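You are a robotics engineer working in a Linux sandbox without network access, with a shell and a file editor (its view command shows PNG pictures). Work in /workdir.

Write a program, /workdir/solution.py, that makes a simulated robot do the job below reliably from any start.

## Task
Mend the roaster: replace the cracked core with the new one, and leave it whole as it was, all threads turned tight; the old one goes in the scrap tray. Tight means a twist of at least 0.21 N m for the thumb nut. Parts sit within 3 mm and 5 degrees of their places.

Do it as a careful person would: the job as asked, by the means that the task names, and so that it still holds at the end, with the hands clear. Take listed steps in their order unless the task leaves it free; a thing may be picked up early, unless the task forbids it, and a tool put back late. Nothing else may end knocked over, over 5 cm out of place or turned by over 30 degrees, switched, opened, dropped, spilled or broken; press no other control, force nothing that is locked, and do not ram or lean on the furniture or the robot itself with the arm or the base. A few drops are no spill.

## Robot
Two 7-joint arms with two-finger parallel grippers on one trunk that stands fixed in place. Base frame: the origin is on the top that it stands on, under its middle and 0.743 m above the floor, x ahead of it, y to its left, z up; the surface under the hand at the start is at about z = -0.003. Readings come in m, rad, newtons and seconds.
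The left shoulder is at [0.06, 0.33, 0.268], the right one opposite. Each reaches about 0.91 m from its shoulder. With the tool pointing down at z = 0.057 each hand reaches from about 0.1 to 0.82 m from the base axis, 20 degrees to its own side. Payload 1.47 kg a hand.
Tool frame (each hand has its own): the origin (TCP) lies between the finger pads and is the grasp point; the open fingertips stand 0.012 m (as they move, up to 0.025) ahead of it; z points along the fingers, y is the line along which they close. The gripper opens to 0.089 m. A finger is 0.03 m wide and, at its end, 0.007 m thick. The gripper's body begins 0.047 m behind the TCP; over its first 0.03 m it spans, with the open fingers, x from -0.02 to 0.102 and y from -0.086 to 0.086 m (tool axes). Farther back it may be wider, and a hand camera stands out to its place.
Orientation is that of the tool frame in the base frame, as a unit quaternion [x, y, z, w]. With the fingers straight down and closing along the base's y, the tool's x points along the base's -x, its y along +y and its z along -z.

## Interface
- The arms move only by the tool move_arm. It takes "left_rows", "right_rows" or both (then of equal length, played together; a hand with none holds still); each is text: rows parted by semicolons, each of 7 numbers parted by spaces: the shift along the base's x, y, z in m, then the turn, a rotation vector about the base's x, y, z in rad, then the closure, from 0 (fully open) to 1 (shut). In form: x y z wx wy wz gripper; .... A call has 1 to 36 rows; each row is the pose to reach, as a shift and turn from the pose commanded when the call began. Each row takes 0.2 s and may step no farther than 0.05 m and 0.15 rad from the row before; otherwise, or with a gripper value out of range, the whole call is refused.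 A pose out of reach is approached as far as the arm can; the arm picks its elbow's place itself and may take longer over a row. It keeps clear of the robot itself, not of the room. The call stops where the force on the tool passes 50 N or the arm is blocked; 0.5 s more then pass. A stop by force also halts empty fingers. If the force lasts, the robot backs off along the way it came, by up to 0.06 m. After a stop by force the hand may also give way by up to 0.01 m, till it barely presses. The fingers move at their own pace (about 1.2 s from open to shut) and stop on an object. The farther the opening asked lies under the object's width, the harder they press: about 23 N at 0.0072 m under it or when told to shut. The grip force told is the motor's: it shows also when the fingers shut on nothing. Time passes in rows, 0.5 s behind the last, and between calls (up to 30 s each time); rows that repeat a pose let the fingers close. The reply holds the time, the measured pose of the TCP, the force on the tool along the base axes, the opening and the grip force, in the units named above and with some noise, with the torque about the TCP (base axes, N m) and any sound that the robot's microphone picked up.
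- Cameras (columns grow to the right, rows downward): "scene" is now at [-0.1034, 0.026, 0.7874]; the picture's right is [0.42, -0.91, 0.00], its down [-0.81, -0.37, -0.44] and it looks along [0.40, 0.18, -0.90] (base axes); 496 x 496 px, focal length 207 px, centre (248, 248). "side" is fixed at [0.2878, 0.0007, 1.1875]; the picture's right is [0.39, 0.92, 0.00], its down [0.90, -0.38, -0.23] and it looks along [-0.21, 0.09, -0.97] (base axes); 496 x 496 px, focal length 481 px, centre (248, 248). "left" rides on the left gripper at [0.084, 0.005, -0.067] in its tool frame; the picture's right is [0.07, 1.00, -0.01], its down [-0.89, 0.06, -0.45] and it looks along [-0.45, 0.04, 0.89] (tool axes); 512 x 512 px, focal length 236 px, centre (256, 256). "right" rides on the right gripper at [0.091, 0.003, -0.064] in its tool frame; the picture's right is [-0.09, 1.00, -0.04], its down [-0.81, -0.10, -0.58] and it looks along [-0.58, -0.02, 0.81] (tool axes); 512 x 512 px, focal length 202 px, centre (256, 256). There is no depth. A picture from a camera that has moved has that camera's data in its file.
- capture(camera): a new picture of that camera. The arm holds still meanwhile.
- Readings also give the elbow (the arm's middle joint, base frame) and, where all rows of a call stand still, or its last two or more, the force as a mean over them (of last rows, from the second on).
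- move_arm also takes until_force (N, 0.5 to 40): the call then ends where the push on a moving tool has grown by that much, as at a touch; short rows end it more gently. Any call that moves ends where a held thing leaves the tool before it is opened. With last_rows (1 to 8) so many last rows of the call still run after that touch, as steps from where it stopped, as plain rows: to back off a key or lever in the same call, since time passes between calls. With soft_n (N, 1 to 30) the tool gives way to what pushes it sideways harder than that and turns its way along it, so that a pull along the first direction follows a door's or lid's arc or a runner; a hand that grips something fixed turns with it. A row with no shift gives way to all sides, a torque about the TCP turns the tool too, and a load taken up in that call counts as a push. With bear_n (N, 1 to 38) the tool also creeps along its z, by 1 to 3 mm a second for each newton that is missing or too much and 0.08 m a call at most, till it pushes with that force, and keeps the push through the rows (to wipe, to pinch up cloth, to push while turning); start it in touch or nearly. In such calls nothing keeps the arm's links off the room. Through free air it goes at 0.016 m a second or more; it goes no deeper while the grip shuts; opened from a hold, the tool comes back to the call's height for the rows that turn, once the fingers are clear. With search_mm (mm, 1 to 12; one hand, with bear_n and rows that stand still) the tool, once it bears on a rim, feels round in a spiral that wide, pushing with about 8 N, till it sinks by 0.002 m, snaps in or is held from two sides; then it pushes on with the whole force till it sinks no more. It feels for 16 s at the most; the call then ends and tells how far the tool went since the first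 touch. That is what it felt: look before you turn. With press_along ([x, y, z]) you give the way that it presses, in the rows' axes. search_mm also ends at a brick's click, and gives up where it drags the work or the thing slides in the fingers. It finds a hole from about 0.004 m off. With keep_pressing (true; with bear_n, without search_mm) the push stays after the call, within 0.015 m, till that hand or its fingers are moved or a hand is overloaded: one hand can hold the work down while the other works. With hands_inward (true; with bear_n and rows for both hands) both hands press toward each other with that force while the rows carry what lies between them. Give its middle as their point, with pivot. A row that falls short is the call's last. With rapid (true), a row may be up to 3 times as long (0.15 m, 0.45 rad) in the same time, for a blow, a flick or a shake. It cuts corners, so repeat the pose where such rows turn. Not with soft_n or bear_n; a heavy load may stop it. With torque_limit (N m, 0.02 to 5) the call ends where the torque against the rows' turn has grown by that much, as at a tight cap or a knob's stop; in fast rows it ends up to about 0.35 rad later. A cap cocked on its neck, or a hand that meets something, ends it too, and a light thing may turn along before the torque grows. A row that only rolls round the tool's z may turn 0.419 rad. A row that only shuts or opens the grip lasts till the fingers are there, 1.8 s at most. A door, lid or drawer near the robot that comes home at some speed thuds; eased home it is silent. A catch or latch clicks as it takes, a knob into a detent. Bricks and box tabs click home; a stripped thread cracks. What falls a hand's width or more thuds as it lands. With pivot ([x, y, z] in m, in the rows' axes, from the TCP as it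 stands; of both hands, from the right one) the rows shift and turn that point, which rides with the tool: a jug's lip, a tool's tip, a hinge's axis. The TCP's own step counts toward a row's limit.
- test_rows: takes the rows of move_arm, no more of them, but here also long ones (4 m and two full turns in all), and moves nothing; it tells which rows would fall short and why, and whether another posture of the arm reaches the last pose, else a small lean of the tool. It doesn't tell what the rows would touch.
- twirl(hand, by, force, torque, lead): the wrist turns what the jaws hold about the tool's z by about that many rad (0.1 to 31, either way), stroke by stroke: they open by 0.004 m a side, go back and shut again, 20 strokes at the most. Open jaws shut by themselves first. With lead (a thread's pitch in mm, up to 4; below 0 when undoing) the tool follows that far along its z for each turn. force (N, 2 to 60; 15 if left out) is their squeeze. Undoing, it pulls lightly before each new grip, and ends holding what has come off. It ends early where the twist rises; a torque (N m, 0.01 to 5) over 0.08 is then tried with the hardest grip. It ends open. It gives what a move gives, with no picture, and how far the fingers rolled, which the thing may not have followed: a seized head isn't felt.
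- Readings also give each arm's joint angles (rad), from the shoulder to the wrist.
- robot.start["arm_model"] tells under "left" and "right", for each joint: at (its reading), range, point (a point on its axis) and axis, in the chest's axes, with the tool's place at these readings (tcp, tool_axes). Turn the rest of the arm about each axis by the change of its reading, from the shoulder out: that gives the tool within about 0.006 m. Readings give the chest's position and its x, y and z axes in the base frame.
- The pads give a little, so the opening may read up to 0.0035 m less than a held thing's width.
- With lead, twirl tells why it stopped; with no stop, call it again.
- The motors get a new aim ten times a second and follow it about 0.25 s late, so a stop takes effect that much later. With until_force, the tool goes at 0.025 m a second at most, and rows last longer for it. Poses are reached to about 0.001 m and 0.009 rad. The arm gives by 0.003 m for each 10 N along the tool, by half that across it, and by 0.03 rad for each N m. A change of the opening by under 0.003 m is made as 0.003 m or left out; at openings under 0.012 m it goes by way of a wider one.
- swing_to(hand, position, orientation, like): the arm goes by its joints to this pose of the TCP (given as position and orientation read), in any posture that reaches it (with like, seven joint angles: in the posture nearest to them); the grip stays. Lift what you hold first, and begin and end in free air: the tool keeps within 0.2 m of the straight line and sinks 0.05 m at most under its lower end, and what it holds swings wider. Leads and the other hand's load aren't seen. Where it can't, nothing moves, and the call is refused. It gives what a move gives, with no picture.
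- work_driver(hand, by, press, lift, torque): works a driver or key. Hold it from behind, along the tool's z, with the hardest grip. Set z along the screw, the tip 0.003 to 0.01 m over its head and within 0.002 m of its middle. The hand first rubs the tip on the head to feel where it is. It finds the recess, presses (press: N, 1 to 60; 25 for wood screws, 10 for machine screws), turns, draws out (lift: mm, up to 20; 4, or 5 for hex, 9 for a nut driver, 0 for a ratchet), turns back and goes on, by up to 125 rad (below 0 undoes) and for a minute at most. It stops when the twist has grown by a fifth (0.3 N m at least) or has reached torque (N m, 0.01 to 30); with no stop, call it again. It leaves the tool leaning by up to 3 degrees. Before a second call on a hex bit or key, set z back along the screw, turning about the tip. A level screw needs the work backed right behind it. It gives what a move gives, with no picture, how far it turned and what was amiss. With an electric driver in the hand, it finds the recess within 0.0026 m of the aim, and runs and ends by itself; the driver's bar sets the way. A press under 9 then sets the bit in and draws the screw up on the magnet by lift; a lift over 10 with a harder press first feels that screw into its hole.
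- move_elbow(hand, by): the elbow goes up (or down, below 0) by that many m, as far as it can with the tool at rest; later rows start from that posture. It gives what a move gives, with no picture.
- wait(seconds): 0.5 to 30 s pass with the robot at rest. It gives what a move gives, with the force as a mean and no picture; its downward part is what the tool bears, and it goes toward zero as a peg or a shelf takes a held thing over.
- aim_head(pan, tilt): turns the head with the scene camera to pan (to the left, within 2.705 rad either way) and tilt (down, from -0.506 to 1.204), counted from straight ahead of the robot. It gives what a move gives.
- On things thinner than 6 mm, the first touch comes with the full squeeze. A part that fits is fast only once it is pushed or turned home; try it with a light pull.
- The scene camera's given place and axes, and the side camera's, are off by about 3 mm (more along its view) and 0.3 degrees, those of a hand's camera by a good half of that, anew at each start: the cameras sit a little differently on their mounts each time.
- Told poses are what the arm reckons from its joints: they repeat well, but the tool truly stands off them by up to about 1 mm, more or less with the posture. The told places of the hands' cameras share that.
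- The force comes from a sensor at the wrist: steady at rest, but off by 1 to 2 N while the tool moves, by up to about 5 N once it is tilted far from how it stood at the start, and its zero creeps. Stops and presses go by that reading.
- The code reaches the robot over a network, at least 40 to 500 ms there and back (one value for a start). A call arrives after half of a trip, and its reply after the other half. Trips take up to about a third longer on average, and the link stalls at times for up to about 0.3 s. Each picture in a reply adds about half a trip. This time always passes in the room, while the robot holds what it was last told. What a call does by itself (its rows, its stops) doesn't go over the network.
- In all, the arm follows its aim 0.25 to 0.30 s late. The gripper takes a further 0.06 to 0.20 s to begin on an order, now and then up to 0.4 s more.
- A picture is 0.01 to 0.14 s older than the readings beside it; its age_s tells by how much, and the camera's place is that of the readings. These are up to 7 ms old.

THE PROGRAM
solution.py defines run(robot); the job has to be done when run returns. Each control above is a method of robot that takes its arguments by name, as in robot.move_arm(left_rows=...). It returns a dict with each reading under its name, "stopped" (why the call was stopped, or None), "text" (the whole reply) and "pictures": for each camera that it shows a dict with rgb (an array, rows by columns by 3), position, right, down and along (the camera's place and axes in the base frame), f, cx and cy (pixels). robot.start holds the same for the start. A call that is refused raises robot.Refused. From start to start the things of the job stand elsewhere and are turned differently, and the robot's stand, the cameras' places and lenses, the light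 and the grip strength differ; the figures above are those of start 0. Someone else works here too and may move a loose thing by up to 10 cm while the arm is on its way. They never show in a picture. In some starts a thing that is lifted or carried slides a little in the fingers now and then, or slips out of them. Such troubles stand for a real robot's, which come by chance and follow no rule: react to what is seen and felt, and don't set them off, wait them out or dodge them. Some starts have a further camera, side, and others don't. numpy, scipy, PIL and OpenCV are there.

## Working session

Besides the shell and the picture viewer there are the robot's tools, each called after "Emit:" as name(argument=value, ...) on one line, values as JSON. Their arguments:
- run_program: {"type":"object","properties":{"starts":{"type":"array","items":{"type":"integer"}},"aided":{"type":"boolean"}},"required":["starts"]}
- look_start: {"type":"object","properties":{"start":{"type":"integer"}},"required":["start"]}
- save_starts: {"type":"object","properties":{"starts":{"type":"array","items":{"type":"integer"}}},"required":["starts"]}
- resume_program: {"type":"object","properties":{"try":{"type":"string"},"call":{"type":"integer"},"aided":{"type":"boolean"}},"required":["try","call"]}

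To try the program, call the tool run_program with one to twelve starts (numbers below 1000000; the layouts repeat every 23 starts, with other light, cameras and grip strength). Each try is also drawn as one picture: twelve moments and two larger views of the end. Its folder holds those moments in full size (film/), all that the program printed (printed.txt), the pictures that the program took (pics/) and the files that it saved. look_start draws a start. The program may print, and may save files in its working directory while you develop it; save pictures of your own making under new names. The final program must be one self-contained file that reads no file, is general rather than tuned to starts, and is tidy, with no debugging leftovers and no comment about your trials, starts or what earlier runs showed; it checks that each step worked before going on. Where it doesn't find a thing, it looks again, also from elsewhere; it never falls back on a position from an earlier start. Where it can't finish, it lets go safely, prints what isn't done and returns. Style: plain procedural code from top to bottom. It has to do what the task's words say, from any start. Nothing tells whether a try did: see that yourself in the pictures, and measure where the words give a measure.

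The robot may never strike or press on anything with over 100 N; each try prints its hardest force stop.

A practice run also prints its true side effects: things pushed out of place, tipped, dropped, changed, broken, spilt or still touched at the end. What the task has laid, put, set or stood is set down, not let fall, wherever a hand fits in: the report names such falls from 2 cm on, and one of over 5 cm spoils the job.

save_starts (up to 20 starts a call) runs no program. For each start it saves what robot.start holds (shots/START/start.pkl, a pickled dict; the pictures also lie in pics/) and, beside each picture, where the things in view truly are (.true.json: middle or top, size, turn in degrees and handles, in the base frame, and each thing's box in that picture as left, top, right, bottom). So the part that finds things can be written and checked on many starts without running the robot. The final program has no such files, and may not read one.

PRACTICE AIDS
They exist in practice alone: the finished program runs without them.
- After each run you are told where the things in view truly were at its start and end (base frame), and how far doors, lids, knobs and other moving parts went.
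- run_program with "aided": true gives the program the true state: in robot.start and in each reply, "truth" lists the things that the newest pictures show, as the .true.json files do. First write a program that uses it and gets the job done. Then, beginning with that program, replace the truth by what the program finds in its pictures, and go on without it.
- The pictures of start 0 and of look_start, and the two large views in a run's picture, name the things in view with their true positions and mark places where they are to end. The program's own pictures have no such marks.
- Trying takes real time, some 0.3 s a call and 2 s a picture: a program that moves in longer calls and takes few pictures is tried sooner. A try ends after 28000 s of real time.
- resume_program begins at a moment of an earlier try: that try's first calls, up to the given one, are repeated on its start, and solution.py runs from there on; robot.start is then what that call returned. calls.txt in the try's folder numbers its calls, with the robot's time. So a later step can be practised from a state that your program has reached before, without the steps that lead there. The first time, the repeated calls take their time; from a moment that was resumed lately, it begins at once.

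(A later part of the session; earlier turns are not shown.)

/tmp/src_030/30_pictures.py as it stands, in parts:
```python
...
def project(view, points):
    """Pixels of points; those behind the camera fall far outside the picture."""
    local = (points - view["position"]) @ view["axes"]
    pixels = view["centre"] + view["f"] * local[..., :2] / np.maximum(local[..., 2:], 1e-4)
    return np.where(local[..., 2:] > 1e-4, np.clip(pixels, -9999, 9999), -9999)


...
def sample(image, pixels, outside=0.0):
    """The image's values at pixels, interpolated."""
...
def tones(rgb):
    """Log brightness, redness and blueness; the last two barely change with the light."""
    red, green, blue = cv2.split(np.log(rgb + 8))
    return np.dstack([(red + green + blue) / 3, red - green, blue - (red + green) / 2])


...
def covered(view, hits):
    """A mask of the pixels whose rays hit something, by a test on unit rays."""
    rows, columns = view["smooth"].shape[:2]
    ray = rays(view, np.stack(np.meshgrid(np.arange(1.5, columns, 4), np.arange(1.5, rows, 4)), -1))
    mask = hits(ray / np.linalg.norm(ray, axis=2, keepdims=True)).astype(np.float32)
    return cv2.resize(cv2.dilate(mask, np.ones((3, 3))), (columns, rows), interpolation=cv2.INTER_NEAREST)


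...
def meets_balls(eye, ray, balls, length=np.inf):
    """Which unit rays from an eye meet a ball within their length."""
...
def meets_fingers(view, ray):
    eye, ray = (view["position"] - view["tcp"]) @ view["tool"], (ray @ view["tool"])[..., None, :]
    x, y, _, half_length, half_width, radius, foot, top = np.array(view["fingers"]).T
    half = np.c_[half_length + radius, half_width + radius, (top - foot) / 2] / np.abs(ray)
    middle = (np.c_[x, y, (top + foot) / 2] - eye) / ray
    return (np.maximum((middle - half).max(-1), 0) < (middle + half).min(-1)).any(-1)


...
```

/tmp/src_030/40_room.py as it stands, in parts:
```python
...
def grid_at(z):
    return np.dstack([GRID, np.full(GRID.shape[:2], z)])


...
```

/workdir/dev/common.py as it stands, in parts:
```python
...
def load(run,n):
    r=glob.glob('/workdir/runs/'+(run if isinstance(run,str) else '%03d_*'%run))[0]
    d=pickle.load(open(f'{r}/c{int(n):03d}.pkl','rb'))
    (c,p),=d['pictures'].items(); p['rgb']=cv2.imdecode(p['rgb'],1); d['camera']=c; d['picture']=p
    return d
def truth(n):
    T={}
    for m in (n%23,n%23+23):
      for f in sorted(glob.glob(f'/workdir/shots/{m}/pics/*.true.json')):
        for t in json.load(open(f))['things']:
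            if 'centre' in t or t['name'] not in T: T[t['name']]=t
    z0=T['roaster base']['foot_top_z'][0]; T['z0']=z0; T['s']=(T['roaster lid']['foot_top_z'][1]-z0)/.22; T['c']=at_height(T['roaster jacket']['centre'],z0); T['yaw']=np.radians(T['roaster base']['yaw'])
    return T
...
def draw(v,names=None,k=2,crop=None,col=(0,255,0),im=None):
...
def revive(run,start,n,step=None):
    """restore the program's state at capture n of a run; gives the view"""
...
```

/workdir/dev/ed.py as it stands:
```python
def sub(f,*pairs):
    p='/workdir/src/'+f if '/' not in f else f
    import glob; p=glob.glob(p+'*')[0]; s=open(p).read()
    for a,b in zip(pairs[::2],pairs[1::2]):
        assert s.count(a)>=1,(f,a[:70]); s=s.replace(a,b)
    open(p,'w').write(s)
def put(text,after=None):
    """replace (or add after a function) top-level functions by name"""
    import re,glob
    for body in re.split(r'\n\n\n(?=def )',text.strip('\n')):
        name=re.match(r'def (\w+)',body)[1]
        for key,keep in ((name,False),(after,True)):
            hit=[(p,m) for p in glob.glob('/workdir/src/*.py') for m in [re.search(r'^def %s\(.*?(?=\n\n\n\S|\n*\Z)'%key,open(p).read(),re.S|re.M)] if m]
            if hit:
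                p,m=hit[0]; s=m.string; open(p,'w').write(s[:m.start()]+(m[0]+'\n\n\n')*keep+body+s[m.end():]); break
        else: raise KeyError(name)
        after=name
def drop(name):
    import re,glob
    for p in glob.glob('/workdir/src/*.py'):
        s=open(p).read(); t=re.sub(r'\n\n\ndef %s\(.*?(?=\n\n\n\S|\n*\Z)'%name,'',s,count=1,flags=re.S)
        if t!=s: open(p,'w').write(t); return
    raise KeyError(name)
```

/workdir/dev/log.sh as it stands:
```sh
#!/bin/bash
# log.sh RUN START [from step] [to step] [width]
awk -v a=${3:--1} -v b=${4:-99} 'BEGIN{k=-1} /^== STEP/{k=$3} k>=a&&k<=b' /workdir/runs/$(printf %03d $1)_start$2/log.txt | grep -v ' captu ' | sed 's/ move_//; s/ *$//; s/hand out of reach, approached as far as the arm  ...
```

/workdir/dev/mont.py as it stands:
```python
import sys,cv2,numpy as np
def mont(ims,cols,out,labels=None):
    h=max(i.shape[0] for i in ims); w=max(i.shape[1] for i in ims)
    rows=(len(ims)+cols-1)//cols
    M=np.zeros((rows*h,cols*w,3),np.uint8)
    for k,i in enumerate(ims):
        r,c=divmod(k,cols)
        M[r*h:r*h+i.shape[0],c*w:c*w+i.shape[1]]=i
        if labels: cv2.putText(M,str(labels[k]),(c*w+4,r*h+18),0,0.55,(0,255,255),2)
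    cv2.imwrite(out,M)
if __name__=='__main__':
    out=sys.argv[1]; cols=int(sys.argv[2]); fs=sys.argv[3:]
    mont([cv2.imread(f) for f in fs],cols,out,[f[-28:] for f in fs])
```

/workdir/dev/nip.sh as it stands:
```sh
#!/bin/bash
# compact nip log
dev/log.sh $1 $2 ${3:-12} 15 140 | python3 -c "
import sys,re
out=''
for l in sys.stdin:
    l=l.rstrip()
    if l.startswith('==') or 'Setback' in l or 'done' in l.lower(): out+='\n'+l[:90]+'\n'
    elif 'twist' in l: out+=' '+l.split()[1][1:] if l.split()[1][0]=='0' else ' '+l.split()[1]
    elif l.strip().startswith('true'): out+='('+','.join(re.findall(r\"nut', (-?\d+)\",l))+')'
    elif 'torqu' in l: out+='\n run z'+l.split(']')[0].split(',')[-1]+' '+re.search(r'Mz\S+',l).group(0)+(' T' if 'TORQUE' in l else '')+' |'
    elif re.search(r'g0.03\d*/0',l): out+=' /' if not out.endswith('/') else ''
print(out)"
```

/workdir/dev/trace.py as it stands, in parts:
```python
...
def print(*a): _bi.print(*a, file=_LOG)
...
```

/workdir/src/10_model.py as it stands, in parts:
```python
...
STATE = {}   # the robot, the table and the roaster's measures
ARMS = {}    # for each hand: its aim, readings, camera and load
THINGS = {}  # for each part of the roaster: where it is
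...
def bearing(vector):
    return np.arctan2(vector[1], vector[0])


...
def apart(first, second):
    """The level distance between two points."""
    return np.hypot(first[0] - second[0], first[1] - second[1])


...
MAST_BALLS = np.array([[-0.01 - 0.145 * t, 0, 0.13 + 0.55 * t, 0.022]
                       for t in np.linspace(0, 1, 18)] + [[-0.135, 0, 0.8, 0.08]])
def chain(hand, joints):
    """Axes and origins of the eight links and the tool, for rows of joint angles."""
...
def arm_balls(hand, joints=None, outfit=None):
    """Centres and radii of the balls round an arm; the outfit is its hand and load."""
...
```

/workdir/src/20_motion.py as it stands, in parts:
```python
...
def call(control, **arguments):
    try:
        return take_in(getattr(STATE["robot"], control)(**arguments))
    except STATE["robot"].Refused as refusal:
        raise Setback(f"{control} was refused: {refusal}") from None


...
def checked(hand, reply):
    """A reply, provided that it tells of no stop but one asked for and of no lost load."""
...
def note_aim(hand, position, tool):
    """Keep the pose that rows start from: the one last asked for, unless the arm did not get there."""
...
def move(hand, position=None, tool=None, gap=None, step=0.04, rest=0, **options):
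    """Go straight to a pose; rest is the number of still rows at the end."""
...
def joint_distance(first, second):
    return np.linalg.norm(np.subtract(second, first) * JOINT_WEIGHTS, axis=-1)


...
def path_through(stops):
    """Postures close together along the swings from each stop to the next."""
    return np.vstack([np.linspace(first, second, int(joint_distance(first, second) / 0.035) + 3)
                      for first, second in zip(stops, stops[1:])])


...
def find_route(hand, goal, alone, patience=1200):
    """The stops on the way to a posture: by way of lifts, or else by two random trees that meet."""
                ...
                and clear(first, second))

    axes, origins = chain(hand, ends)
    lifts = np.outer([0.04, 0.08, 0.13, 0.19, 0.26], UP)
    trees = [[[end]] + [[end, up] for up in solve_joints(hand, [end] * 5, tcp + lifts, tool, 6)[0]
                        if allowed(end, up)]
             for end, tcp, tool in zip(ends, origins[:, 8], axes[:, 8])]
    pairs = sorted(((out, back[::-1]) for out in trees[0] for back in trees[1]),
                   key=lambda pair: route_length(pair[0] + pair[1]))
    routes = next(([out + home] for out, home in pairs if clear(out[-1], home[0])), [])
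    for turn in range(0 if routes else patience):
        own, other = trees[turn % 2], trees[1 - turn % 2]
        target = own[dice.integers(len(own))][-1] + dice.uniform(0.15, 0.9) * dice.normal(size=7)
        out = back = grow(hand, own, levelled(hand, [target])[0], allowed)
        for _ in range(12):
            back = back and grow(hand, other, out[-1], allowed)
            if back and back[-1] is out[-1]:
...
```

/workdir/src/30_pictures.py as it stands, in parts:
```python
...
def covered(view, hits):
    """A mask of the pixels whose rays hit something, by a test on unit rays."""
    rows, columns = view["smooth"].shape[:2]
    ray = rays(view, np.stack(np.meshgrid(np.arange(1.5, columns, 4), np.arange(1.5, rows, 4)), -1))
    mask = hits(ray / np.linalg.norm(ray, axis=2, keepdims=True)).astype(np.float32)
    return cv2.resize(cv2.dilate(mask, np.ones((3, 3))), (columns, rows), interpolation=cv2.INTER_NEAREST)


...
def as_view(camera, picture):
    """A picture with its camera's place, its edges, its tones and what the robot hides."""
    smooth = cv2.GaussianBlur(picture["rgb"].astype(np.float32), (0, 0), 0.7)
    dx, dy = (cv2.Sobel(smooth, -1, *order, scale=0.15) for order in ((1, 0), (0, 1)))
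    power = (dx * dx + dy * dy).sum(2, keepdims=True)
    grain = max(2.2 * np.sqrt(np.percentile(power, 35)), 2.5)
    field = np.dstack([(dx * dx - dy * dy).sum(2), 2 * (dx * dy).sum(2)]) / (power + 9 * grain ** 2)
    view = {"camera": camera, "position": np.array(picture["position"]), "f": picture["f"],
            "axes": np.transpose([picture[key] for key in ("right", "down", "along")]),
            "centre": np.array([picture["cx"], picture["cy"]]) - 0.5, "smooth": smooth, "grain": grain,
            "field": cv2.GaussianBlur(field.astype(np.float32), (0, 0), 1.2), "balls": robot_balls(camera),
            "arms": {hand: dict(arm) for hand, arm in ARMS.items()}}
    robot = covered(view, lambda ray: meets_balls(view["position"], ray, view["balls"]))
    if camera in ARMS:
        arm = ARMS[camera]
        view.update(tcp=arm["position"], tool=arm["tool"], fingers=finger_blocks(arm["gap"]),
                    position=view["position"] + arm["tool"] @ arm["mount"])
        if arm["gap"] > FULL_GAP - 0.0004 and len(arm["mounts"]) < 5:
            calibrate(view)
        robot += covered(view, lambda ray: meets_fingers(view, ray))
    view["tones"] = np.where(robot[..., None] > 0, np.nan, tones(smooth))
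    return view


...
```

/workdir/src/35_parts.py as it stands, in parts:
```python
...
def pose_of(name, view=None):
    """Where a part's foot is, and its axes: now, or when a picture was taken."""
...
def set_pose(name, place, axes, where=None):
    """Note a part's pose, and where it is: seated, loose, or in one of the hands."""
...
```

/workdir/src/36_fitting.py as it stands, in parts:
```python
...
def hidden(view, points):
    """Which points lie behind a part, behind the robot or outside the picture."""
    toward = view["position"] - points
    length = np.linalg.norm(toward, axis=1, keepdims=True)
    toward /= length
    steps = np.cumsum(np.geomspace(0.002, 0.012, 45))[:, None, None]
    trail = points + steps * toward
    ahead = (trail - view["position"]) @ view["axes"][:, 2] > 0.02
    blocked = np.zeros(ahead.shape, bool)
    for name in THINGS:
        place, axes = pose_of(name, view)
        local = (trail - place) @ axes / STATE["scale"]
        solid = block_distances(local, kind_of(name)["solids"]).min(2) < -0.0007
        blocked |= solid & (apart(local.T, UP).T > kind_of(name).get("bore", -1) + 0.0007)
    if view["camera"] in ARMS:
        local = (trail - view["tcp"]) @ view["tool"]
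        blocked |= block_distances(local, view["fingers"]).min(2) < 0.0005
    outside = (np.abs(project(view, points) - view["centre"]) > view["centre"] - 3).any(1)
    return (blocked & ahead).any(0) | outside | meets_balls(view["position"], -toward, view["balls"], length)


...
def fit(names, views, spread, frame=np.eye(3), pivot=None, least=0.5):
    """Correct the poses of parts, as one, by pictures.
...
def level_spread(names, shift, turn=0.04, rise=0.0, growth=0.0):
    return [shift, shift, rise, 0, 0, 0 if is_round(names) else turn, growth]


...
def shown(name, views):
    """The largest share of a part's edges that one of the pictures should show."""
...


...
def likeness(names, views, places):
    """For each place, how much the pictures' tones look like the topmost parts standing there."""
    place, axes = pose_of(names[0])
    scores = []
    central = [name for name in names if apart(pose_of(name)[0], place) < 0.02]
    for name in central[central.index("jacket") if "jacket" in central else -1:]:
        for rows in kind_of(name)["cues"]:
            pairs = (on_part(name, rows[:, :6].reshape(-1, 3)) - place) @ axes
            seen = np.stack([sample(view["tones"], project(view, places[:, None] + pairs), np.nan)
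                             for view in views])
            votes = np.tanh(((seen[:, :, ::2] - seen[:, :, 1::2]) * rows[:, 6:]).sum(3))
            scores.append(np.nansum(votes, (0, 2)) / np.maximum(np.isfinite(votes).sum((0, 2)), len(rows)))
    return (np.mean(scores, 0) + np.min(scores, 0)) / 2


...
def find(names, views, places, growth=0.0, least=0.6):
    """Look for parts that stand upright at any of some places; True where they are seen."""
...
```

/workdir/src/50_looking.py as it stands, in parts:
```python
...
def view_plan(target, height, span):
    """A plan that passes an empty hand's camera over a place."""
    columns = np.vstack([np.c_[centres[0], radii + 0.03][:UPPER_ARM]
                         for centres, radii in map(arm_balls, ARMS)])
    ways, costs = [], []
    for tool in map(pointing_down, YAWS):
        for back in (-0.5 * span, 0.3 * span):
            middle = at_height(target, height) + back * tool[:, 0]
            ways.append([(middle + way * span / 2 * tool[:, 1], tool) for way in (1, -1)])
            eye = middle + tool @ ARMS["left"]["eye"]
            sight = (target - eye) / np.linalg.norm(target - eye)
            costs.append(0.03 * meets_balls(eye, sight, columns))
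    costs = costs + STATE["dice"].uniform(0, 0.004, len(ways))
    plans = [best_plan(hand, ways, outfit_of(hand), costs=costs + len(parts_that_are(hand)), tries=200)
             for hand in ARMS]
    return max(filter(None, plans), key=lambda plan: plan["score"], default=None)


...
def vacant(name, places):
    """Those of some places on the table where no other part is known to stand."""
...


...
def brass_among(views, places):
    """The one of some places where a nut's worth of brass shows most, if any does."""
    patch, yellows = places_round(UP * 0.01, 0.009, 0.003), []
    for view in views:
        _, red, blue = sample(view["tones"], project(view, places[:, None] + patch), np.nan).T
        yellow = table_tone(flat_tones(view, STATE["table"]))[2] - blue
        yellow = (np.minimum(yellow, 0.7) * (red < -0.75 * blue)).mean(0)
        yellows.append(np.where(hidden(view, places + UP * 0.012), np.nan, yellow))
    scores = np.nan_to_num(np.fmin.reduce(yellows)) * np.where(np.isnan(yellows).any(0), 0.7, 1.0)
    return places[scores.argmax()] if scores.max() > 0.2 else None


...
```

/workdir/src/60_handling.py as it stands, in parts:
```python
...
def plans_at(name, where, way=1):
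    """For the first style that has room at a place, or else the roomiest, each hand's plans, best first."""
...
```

```bash
cd /workdir && dev/log.sh 35 1 -1 -1 | grep -v "swing\|False\|move\| [lr] \[" | cut -c1-120 | uniq -c | head -20; dev/log.sh 35 1 1 1 | head -30; for s in 2 5 13; do dev/nip.sh 35 $s | cut -c1-250 | head -12; done
```

```text
      1    find base True [0.0323,0.1686,-0.0051] true [0.039, 0.17] 88.0 z2.9
      1   plan right None room 0.025
      1    fit base+ seated 0.76 d[1.6,1.6,-2.4] true [0.039, 0.17] 88.0 z0.6
      1    fit base+ seated 0.77 d[-0.,-0.,-0.3] true [0.039, 0.17] 88.0 z0.2
      1   plan right None room 0.025
      1   plan right None room 0.015
      1   plan right None room 0.018
      1   plan left None room 0.025
      1   plan right None room 0.012
      2   plan left None room 0.025
      1   plan left None room 0.015
      2   plan left None room 0.025
      1   plan left None room 0.023
      1    find new core True [0.0907,-0.2333,-0.0074] err[-0.3,-0.3,0.6] tilt 0/0.0
== STEP 1 second nut aside after call 137 t 245.9 scale 0.9520 table -0.0078
  plan right seated room 0.007 lean 0.48 stroke 1.0 [0.035,0.24,0.155]
#138 248.6 swing l [-0.2733,0.8483,0.2506] y-0.38 F[-0.8,-0.3,-0.2] Mz-0.01 g0.0888/0 q[-2.31,0.52,0.23,1.28,-0.11,1.35,-2.46] dq0.03
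#139 250.3 swing r [0.0218,0.0997,0.3166] y1.50 F[-0.6,0.,0.] Mz0.0 g0.0375/0 q[0.75,-0.25,0.81,1.96,0.18,1.36,0.] dq0.00
#140 252.6 swing r [-0.0406,0.1697,0.3154] y-2.97 F[-0.2,-0.2,0.] Mz-0.01 g0.0375/0 q[0.59,0.42,1.44,1.64,-0.42,1.46,-1.24] dq0.02
#  REFUSED swing_to was refused: it found no way there; nothing moved
Setback: swing_to was refused: it found no way there; nothing moved.
  plan right seated room 0.007 lean 0.48 stroke 1.0 [0.035,0.24,0.155]
#  REFUSED swing_to was refused: it found no way there; nothing moved
Setback: swing_to was refused: it found no way there; nothing moved.
  plan right seated room 0.007 lean 0.48 stroke 1.0 [0.035,0.24,0.155]
Setback: the right arm finds no clear route to the second nut.
  plan right seated room 0.007 lean 0.48 stroke 1.0 [0.035,0.24,0.155]
Setback: the right arm finds no clear route to the second nut.
  plan right seated room 0.007 lean 0.48 stroke 1.0 [0.035,0.24,0.155]
#  REFUSED swing_to was refused: it found no way there; nothing moved
Setback: swing_to was refused: it found no way there; nothing moved.
  plan right seated room 0.007 lean 0.48 stroke 1.0 [0.035,0.24,0.155]
Setback: the right arm finds no clear route to the second nut.
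  plan right seated room 0.005 lean 0.48 stroke 1.0 [0.035,0.24,0.155]
#  REFUSED swing_to was refused: it found no way there; nothing moved
Setback: swing_to was refused: it found no way there; nothing moved.
  plan right seated room 0.007 lean 0.48 stroke 1.0 [0.035,0.24,0.155]
#  REFUSED swing_to was refused: it found no way there; nothing moved
Setback: swing_to was refused: it found no way there; nothing moved.
#141 264.6 l [-0.2718,0.8483,0.3201] y-0.39 F[0.,-0.1,0.3] Mz0.0 g0.0888/0
#142 265.6 r [-0.0392,0.1701,0.3856] y-2.97 F[0.1,0.1,-0.2] Mz0.01 g0.0375/0
Not done: take the second nut off; take the lid off; take the yoke off; take the jacket off; put the cracked core in the scrap tray; fit the new core; fit the jacket; fit
== END t 265.6

== STEP 12 second nut snug after call 457 t 799.6 scale 0.9632 table -0.0042
 /
 run z0.1873 Mz-0.01 | / .03 .03 .03 .03 .04 .04 /
 run z0.1866 Mz-0.05 T | / .15 .13 .08 .08 .07 .15 .19 .22 /
== STEP 13 first nut tight after call 503 t 860.9 scale 0.9632 table -0.0042
 /
 run z0.188 Mz0.03 | / .03 .03 .04 .03 .04 .05 /
 run z0.1876 Mz-0.11 T | / .12 .07 .01 .14 .16 .18 .22 .17 .22 .20 .23 .26 .30 .34 .22 .23 .31 .32 .36 /
== STEP 14 second nut tight after call 555 t 927.1 scale 0.9632 table -0.0042
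 /
 run z0.1886 Mz-0.11 T | / .27 .19 .21 .12 .12 .08 .07 .18 .27 .32 .20 .25 .22 .19 .14 .13 .08 .09 .23 .31 .37 .26 .25 /

== STEP 12 second nut snug after call 510 t 956.1 scale 0.9576 table -0.0063
 /
 run z0.1843 Mz-0.02 | / .01 .02 .02 .01 .02 .01 /
 run z0.1836 Mz-0.04 T | / .12 .14 .14 .15 .17 .22 /
== STEP 13 first nut tight after call 552 t 1015.2 scale 0.9576 table -0.0063
 /
 run z0.1878 Mz0.03 | / .01 .02 .02 .01 -0.01 -0.01 /
 run z0.1881 Mz0.07 | / .00 .03 .15 .17 .17 .18 .19 .20 .21 .20 .18 .13 .13 .03 .22 .23 .18 .26 .28 .31 .30 .32 .31 /
== STEP 14 second nut tight after call 605 t 1087.5 scale 0.9576 table -0.0063
 /
 run z0.1841 Mz-0.11 T | / .27 .22 .19 .08 .14 .10 .15 .23 .19 .38 .30 .25 .25 .23 .20 .16 .12 .13 .24 .27 .33 /

== STEP 12 second nut snug after call 550 t 1052.1 scale 1.0637 table -0.0056
 /
 run z0.2081 Mz-0.01 | / .04 .05 .03 .04 .03 .06 /
 run z0.2081 Mz0.01 | / .01 .05 .01 .06 .02 .04 /
 run z0.2074 Mz0.05 | / .14 .15 .16 .19 .19 /
== STEP 13 first nut tight after call 605 t 1135.7 scale 1.0637 table -0.0056
 /
 run z0.2047 Mz-0.14 T | / .16 .11 .07 .13 .11 .14 .24 .25 .25 .22 .32 .31 .35 .33 .34 /
== STEP 14 second nut tight after call 636 t 1176.6 scale 1.0637 table -0.0056
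 /
 run z0.2076 Mz-0.05 T | / .29 .29 .24 .17 .22 .20 .17 .13 .10 .09 .33 .31 .29 .30 .25 .25 .22 .17 .17 .11 .23 .39 /
```

```bash
cd /workdir && grep -h "plan .* seated" runs/01[358]_start1/log.txt | head -5; tail -12 runs/035_start1/calls.txt | cut -c1-260; cat > /tmp/a.py <<'E'
exec(open('/workdir/dev/common.py').read())
revive(35,1,0,1)
def setq(h,q):
    ax,o=chain(h,q); ARMS[h].update(joints=np.array(q),position=o[0,8],tool=ax[0,8])
setq('left',[-2.31,0.52,0.23,1.28,-0.11,1.35,-2.46]); setq('right',[0.59,0.42,1.44,1.64,-0.42,1.46,-1.24])
for k in range(2):
    p=plans_at('second nut','seated')[0]; print(p['sweep'][[0,-1]].round(2),p['way'][0][0],bearing(p['way'][0][1][:,0]))
    r=find_route('right',p['sweep'][0],True)
    for q in (path_through(r)[::4] if r else p['sweep']):
        c,rad=arm_balls('right',q); o,ro=arm_balls('left'); F=np.vstack([np.c_[o[0],ro][:6],MAST_BALLS]); g=cdist(c[0],F[:,:3])-rad[:,None]-F[:,3]; g[:6]=9
        a=np.unravel_index(g[:,:6].argmin(),g[:,:6].shape); b=np.unravel_index(g[:,6:].argmin(),g[:,6:].shape)
        print(q.round(2),chain('right',q)[1][0,8].round(3),'arm',list(map(int,a)),round(g[:,:6].min()*1000),'mast',list(map(int,b)),round(g[:,6:].min()*1000))
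E
python3 /tmp/a.py | head -40
```

```text
131 236.3 s move_arm
132 240.4 s move_arm
133 242.0 s move_arm
134 243.2 s move_arm
135 244.5 s move_arm
136 245.9 s move_arm
137 246.0 s capture
138 248.6 s swing_to
139 250.3 s swing_to
140 252.6 s swing_to
141 264.6 s move_arm
142 265.6 s move_arm
[[ 0.58  0.43  1.34  1.9  -0.98  1.1  -1.62]
 [ 0.24  0.79  1.49  2.12 -1.13  0.7  -2.66]] [0.0333 0.2382 0.2464] -2.356194490192345
[ 0.59  0.42  1.44  1.64 -0.42  1.46 -1.24] [-0.039  0.17   0.316] arm [36, 5] 94 mast [33, 7] 73
[ 0.59  0.42  1.41  1.73 -0.61  1.34 -1.37] [-0.007  0.197  0.288] arm [36, 5] 53 mast [26, 12] 69
[ 0.59  0.43  1.37  1.81 -0.79  1.22 -1.49] [0.018 0.22  0.266] arm [36, 5] 25 mast [26, 10] 64
[ 0.58  0.43  1.34  1.9  -0.98  1.1  -1.62] [0.033 0.238 0.246] arm [36, 5] 16 mast [26, 9] 58
[[ 0.58  0.43  1.34  1.9  -0.98  1.1  -1.62]
 [ 0.24  0.79  1.49  2.12 -1.13  0.7  -2.66]] [0.0333 0.2382 0.2464] -2.356194490192345
[ 0.59  0.42  1.44  1.64 -0.42  1.46 -1.24] [-0.039  0.17   0.316] arm [36, 5] 94 mast [33, 7] 73
[ 0.59  0.42  1.41  1.73 -0.61  1.34 -1.37] [-0.007  0.197  0.288] arm [36, 5] 53 mast [26, 12] 69
[ 0.59  0.43  1.37  1.81 -0.79  1.22 -1.49] [0.018 0.22  0.266] arm [36, 5] 25 mast [26, 10] 64
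[ 0.58  0.43  1.34  1.9  -0.98  1.1  -1.62] [0.033 0.238 0.246] arm [36, 5] 16 mast [26, 9] 58
```

```bash
cd /workdir && cat > /tmp/e.py <<'E'
exec(open('/workdir/dev/ed.py').read())
put('''
def swing(hand, first, second):
    """Swing from one posture to another, but go by rows where the robot finds that too near to itself."""
    axes, origins = chain(hand, second)
    position, tool = origins[0, 8], axes[0, 8]
    try:
        reply = call("swing_to", hand=hand, position=position.round(5).tolist(), like=second.round(4).tolist(),
                     orientation=Rotation.from_matrix(tool).as_quat().round(6).tolist())
    except Setback:
        if joint_distance(first, second) < 0.15:
            move(hand, position, tool, step=0.02)
        else:
            swing(hand, first, (first + second) / 2)
            swing(hand, (first + second) / 2, second)
    else:
        note_aim(hand, position, tool)
        checked(hand, reply)


def swing_along(hand, stops):
    """Swing through some postures; False where the arm strays from them."""
    for joints in stops:
        swing(hand, ARMS[hand]["joints"], joints)
        if np.abs(ARMS[hand]["joints"] - joints).max() > 0.14:
            return False
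    return True
''','route_length')
E
python3 /tmp/e.py; cat > /tmp/a.py <<'E'
exec(open('/workdir/dev/common.py').read())
import os
ims=[]
for f in sorted(glob.glob('/workdir/runs/035_start1/c0[0-7]*.pkl')):
    n=int(os.path.basename(f)[1:4]); v=revive(35,1,n); set_pose('new core',np.array([.091,-.233,-.008]),np.eye(3),'loose')
    sh=shown('new core',[v])
    if sh<0.3: continue
    lk=likeness(['new core'],[v],pose_of('new core')[0][None]); s=fit(['new core'],[v],level_spread(['new core'],0.004),least=0); lk=likeness(['new core'],[v],pose_of('new core')[0][None])
    im=draw(v,['new core'],k=3,crop=380); v['tones']=tones(v['smooth'])
    print(n,v['camera'],round(sh,2),round(s,2),lk.round(2),likeness(['new core'],[v],pose_of('new core')[0][None]).round(2)); ims.append(im)
ims=ims[:4]
cv2.imwrite('/workdir/pics/m.png',np.hstack(ims))
E
python3 /tmp/a.py
```

```text
6 right 0.97 0.69 [0.] [0.89]
8 right 0.49 0.65 [0.] [0.19]
9 scene 0.97 0.67 [0.58] [0.95]
59 left 0.95 0.83 [0.49] [0.98]
61 left 0.96 0.84 [0.97] [0.97]
```

View /workdir/pics/m.png

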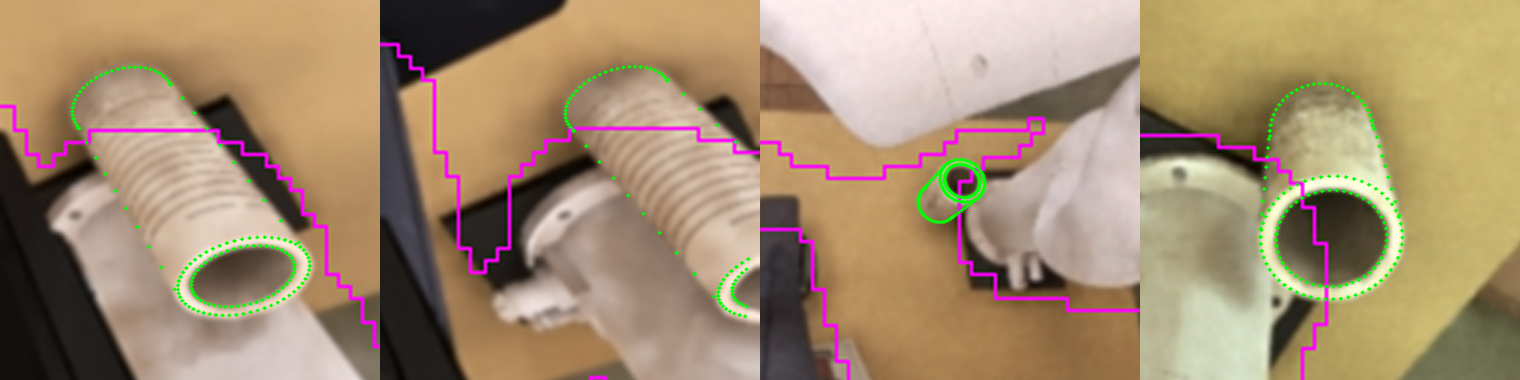

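```bash
cd /workdir && cat > /tmp/e.py <<'E'
exec(open('/workdir/dev/ed.py').read())
sub('30','''    robot = covered(view, lambda ray: meets_balls(view["position"], ray, view["balls"]))
    if camera''','''    if camera''',
'''            "arms": {hand: dict(arm) for hand, arm in ARMS.items()}}''','''            "all tones": tones(smooth), "arms": {hand: dict(arm) for hand, arm in ARMS.items()}}''',
'''        robot += covered(view, lambda ray: meets_fingers(view, ray))
    view["tones"] = np.where(robot[..., None] > 0, np.nan, tones(smooth))
''','''        view["all tones"][covered(view, lambda ray: meets_fingers(view, ray))] = np.nan
    robot = covered(view, lambda ray: meets_balls(view["position"], ray, view["balls"]))
    view["tones"] = np.where(robot[..., None], np.nan, view["all tones"])
''','interpolation=cv2.INTER_NEAREST)','interpolation=cv2.INTER_NEAREST) > 0')
put('''
def behind_robot(view, points):
    toward = points - view["position"]
    length = np.linalg.norm(toward, axis=1, keepdims=True)
    return meets_balls(view["position"], toward / length, view["balls"], length)


def tones_round(view, places, offsets):
    """The tones at some offsets from each place, unless the robot hides them."""
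    seen = sample(view["all tones"], project(view, places[:, None] + offsets), np.nan)
    seen[behind_robot(view, places + offsets.mean(0))] = np.nan
    return seen
''','meets_balls')
sub('36','''    length = np.linalg.norm(toward, axis=1, keepdims=True)
    toward /= length
''','''    toward /= np.linalg.norm(toward, axis=1, keepdims=True)
''','meets_balls(view["position"], -toward, view["balls"], length)','behind_robot(view, points)',
'''np.stack([sample(view["tones"], project(view, places[:, None] + pairs), np.nan)
                             for view in views])''','np.stack([tones_round(view, places, pairs) for view in views])')
sub('50','sample(view["tones"], project(view, places[:, None] + patch), np.nan).T','tones_round(view, places, patch).T')
E
python3 /tmp/e.py; cat dev/t_survey.py
```

```text
exec(open('/workdir/dev/common.py').read())
for s in range(23):
    if not glob.glob("runs/02[23]_start%d/step00.pkl"%s): print(s,"none"); continue
    revive(22+(s>11),s,0,0); T=truth(s)
    print(s,'base',((pose_of('base')[0]-T['c'])*1000).round(1),'sc',round(STATE['scale']-T['s'],3),'core',round(apart(pose_of('new core')[0],T['new core']['centre'])*1000) if 'new core' in T else None,'tray',round(apart(STATE['tray'],T['scrap tray'].get('centre') or T['scrap tray']['top'])*1000))
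```

```bash
cd /workdir && cat > dev/t_survey.py <<'E'
exec(open('/workdir/dev/common.py').read())
import os
for s in range(23):
    r=35 if s==1 else 22+(s>11); fs=sorted(glob.glob(f'/workdir/runs/{r:03d}_start{s}/c0[0-2]*.pkl'))[:6]; T=truth(s); o=f'{s}:'
    for f in glob.glob(f'/workdir/runs/0[23]*_start{s}/c0[0-3]*.pkl'):
        for t in pickle.load(open(f,'rb')).get('truth',[]):
            if t['name'] in ('new core','scrap tray'): T.setdefault(t['name'],t)
    for f in fs:
        v=revive(r,s,int(os.path.basename(f)[1:4])); keep=dict(THINGS),{h:dict(a) for h,a in ARMS.items()}; revive(r,s,0,0); core=THINGS.pop('new core'); ARMS.update(keep[1])
        ok=find(['new core'],[v],vacant("new core", grid_at(STATE["table"])[STATE["top"]][::2]))
        o+=f" {v['camera'][0]}"+(str(round(apart(pose_of('new core')[0],T['new core']['centre'])*1000)) if ok else '-')
    t=T.get('scrap tray'); print(o,'tray',t and round(apart(STATE['tray'],t.get('centre') or t['top'])*1000),flush=True)
E
python3 dev/t_survey.py
```

```text
0: s- l- l- s- l- l- tray 11
1: s- r1 r- s3 r- r- tray 4
2: s2 r- r- s1 tray 6
3: s2 l1 l0 s2 l1 l1 tray 2
4: s3 l- l- s3 tray 16
5: s1 l1 l- s1 tray 7
6: s- r- r- s- r- r- tray 8
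7: s5 l3 l- s5 l- l2 tray 1
8: s- r- r- s7 tray 10
9: s1 l- l- s1 tray 7
10: s7 r- r- s7 r- r- tray 6
11: s2 l- l- s2 l- l- tray 3
12: s3 l- l- s3 tray 26
13: s3 l- l- s3 l- l- tray 17
14: s4 l2 l- s4 l1 l1 tray 14
15: s4 l- l- s4 tray 28
16: s9 l- l- s- l- l- tray 7
17: s0 l- l- s0 tray 10
18: s4 l- l- s4 tray 23
19: s2 l2 l2 s2 l- l1 tray 4
20: s- r- r- s- r- r- tray 4
21: s- l- l- s- l- l- tray 1
22: s8 l2 l2 s8 l1 l0 tray 0
```

```bash
cd /workdir && ls src dev && wc -l src/*.py && cat dev/build.sh && cat dev/sum.sh && ls runs | tail -8 && df -h /workdir | tail -1
```

```text
dev:
build.sh
common.py
drift.pkl
drop.sh
ed.py
fingers.py
kin.py
log.sh
measure.py
meet.pkl
mk_routes.py
mont.py
moved.py
nip.sh
nutpics.py
nutz.py
ortho.py
routes.pkl
show.py
slides.py
sum.sh
t1.py
t_drift.py
t_fall.py
t_fall2.py
t_lid.py
t_meet.py
t_nutres.py
t_reach.py
t_route.py
t_survey.py
t_sw.py
t_sw2.py
t_traycol.py
tables.pkl
trace.py
views.py
x_bare.py
x_drop.py
x_eng.py
x_lay.py
x_nip.py
x_swing.py

src:
10_model.py
20_motion.py
30_pictures.py
35_parts.py
36_fitting.py
40_room.py
50_looking.py
60_handling.py
70_nuts.py
80_job.py
   249 src/10_model.py
   370 src/20_motion.py
   122 src/30_pictures.py
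   195 src/35_parts.py
   270 src/36_fitting.py
   144 src/40_room.py
   240 src/50_looking.py
   389 src/60_handling.py
   163 src/70_nuts.py
   122 src/80_job.py
  2264 total
#!/bin/bash
# build.sh [stop step] [resume dir] [resume step] ; extra code from $EXTRA
cd /workdir
R=None
if [ -n "$2" ]; then N=$(grep "== STEP $3 " runs/$2/log.txt | sed 's/.*after call \([0-9]*\).*/\1/'); R="('/workdir/runs/$2', $3, $N)"; echo resume call $N; fi
( cat src/*.py dev/trace.py $EXTRA; echo "_STOP, _RESUME = ${1:-99}, $R" ) > solution.py
python3 -m pyflakes solution.py 2>/dev/null | grep -v redefinition; python3 -m py_compile solution.py
#!/bin/bash
# sum.sh RUN [starts]: steps' times, setbacks, losses
r=$(printf %03d $1); shift
for d in $( [ $# -gt 0 ] && for s in "$@"; do echo /workdir/runs/${r}_start$s; done || ls -dv /workdir/runs/${r}_start* ); do echo -n "** ${d##*start}: "
awk '/^#[0-9]/{n=$1} /^== STEP/{printf "[%s@%d]",$3,$(NF-4)} /^Setback|^While|^== LOST|^== END|^Not done|^Done|Error|Setback:/{sub(/^Setback: (the )?/,""); printf " %s %s", n, substr($0,1,110)} END{print ""}' $d/log.txt | cut -c1-${W:-1100}; done
033_start21
033_start5
033_start7
034_start7
035_start1
035_start13
035_start2
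035_start5
/dev/vda        252G  4.5G   77G   6% /
```

```bash
cd /workdir && cp -r src /tmp/src_036 && dev/build.sh && cat dev/trace.py | head -120
```

```text
# ---- development tracing
import pickle as _pk, time as _tm, builtins as _bi, traceback as _tb
_LOG = open('log.txt', 'w', buffering=1)
def print(*a): _bi.print(*a, file=_LOG)
_N = [0, _tm.process_time(), 0]
def _fmt(v, p=4): return np.array2string(np.array(v), precision=p, suppress_small=True, max_line_width=300, separator=',').replace(' ', '')
_plain_call = call
def _state(): return dict(STATE={k: v for k, v in STATE.items() if k != 'robot'}, ARMS=ARMS, THINGS=THINGS, SHAPES=SHAPES)
def call(control, **a):
    cpu = _tm.process_time() - _N[1]
    try: r = _plain_call(control, **a)
    except Setback as e:
        print('#  REFUSED', e); raise
    finally: _N[1] = _tm.process_time()
    _N[0] += 1; _N[2] = r.get('t') or _N[2]
    h = a.get('hand') or a.get('camera') or ('left' if 'left_rows' in a else 'right')
    ex = {k: v for k, v in r.items() if not k.startswith(('left_', 'right_', 'chest', 'head ', 'left joints', 'right joints', 'stopped', 'stops so', 'hardest')) and k not in ('text', 'pictures', 'truth', 't', 'taken')}
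    op = {k: v for k, v in a.items() if k not in ('hand', 'camera', 'left_rows', 'right_rows', 'position', 'orientation', 'like')}
    s = f"#{_N[0]} {_N[2]} {control[:5]} {h[0]}" + (f" cpu{cpu:.1f}" if cpu > 2 else '')
    if h in ARMS and control != 'capture':
        A = ARMS[h]
        s += f" {_fmt(A['position'])} y{bearing(A['tool'][:,0]):.2f} F{_fmt(A['force'],1)} Mz{A['moment'][2]} g{A['gap']}/{A['squeeze']:.0f}"
        if 'like' in a: s += f" q{_fmt(A['joints'],2)} dq{np.abs(A['joints']-a['like']).max():.2f}"
    if 'truth' in r: STATE['truth'] = r['truth']
    if h in ARMS and control != 'capture':
        if _YAW[0]: s += ' NUT' + str([(t['yaw'], t['foot_top_z'][0]) for t in STATE.get('truth', []) if t['name'] == 'thumb nut' and 'centre' in t and apart(t['centre'], A['position']) < 0.04])
        for n in parts_that_are(h): s += ' ' + _err(n).replace(' tilt ', 't')
    st = r['stopped'] or ''
    print(s, ' '.join(f'{k[:5]}={v}' for k, v in op.items()), 'TOUCH' if 'as much as' in st else 'TORQUE' if 'torque grew' in st else st, ex or '')
    if r.get('pictures'):
        d = {k: v for k, v in r.items() if k != 'text'}
        d['pictures'] = {c: {k: (cv2.imencode('.png', v)[1] if k == 'rgb' else v) for k, v in p.items()} for c, p in r['pictures'].items()}
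        d.update(ARMS=ARMS, THINGS=THINGS, SHAPES=SHAPES, scale=STATE['scale'], table=STATE['table'])
        _pk.dump(d, open('c%03d.pkl' % _N[0], 'wb'))
        if 'truth' in r: STATE['truth'] = r['truth']
    return r
_TN = {'base': 'roaster base', 'jacket': 'roaster jacket', 'yoke': 'clamp yoke', 'lid': 'roaster lid', 'first nut': 'thumb nut', 'second nut': 'thumb nut'}
def _err(name):
    ts = [t for t in STATE.get('truth', []) if t['name'] == _TN.get(name, name) and 'centre' in t]
    if not ts or name not in THINGS: return ''
    p = pose_of(name)[0]; t = min(ts, key=lambda t: apart(t['centre'], p))
    if name == 'base': return f"true {t['centre'][:2]} {t['yaw']} z{(p[2]-t['foot_top_z'][0])*1000:.1f}"
    return f"err{_fmt((p - at_height(t['centre'], t['foot_top_z'][0])) * 1000, 1)} tilt {t['tilt']}/{np.degrees(np.arccos(min(1,pose_of(name)[1][2,2]))):.1f}"
_plain_fit, _plain_find, _deep = fit, find, [0]
def fit(names, views, *a, **k):
    p = pose_of(names[0])[0]; sh = _plain_fit(names, views, *a, **k)
    if not _deep[0]: print(f"   fit {names[0]}{'+' * (len(names) > 1)} {THINGS[names[0]]['where']} {sh:.2f} d{_fmt((pose_of(names[0])[0] - p) * 1000, 1)}", _err(names[0]))
    return sh
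def find(names, views, *a, **k):
    _deep[0] += 1
    try: r = _plain_find(names, views, *a, **k)
    finally: _deep[0] -= 1
    print(f"   find {names[0]} {r}", _fmt(pose_of(names[0])[0]) if r else '', _err(names[0]))
    return r
_plain_ff = find_fallen
def find_fallen(name, *a, **k):
    _deep[0] += 1
    try: r = _plain_ff(name, *a, **k)
    finally: _deep[0] -= 1
    print(f"   fallen {name} {r}", _fmt(pose_of(name)[0]) if r else '', _err(name))
    return r
_plain_lose = lose
def lose(name):
    print('== LOST', name, _fmt(pose_of(name)[0], 3), [(t['centre'], t['tilt']) for t in STATE.get('truth', []) if t['name'] == _TN.get(name, name) and 'centre' in t]); _plain_lose(name)
_plain_twist, _YAW = twist_on, [0]
def twist_on(name, hand):
    t = _plain_twist(name, hand); print(f'   twist {t:.2f}'); return t
_plain_travel = travel
def travel(plan):
    print('  plan', plan['hand'], plan.get('where'), f"room {plan['room']:.3f}", *(['lean %.2f stroke %.1f' % (np.arccos(min(1, -plan['hold'][1][2, 2])), plan['stroke']), _fmt(plan['spot'], 3)] if 'hold' in plan else []))
    return _plain_travel(plan)
_plain_step = do_step
def do_step(k):
    name, goal = STEPS[k]; _pk.dump(_state(), open('step%02d.pkl' % k, 'wb'))
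    print(f"== STEP {k} {name} {goal} after call {_N[0]} t {_N[2]} scale {STATE['scale']:.4f} table {STATE['table']:.4f}")
    if k >= _STOP: raise SystemExit
    return _plain_step(k)
_plain_run = run
def run(robot):
    try:
        if _RESUME:
            d = _pk.load(open(_RESUME[0] + '/step%02d.pkl' % _RESUME[1], 'rb')); _N[0] = _RESUME[2]
            for k in d: globals()[k].update(d[k])
            STATE['robot'] = robot
            STATE.setdefault('tight', set()); [a.setdefault('dead ends', []) for a in ARMS.values()]
            print('Not done', work(_RESUME[1]))
            for hand in ARMS: persist(stand_back, hand)
        else: _plain_run(robot)
        print('== END t', _N[2])
    except SystemExit: pass
    except Exception: print('== CRASH', _tb.format_exc())
```

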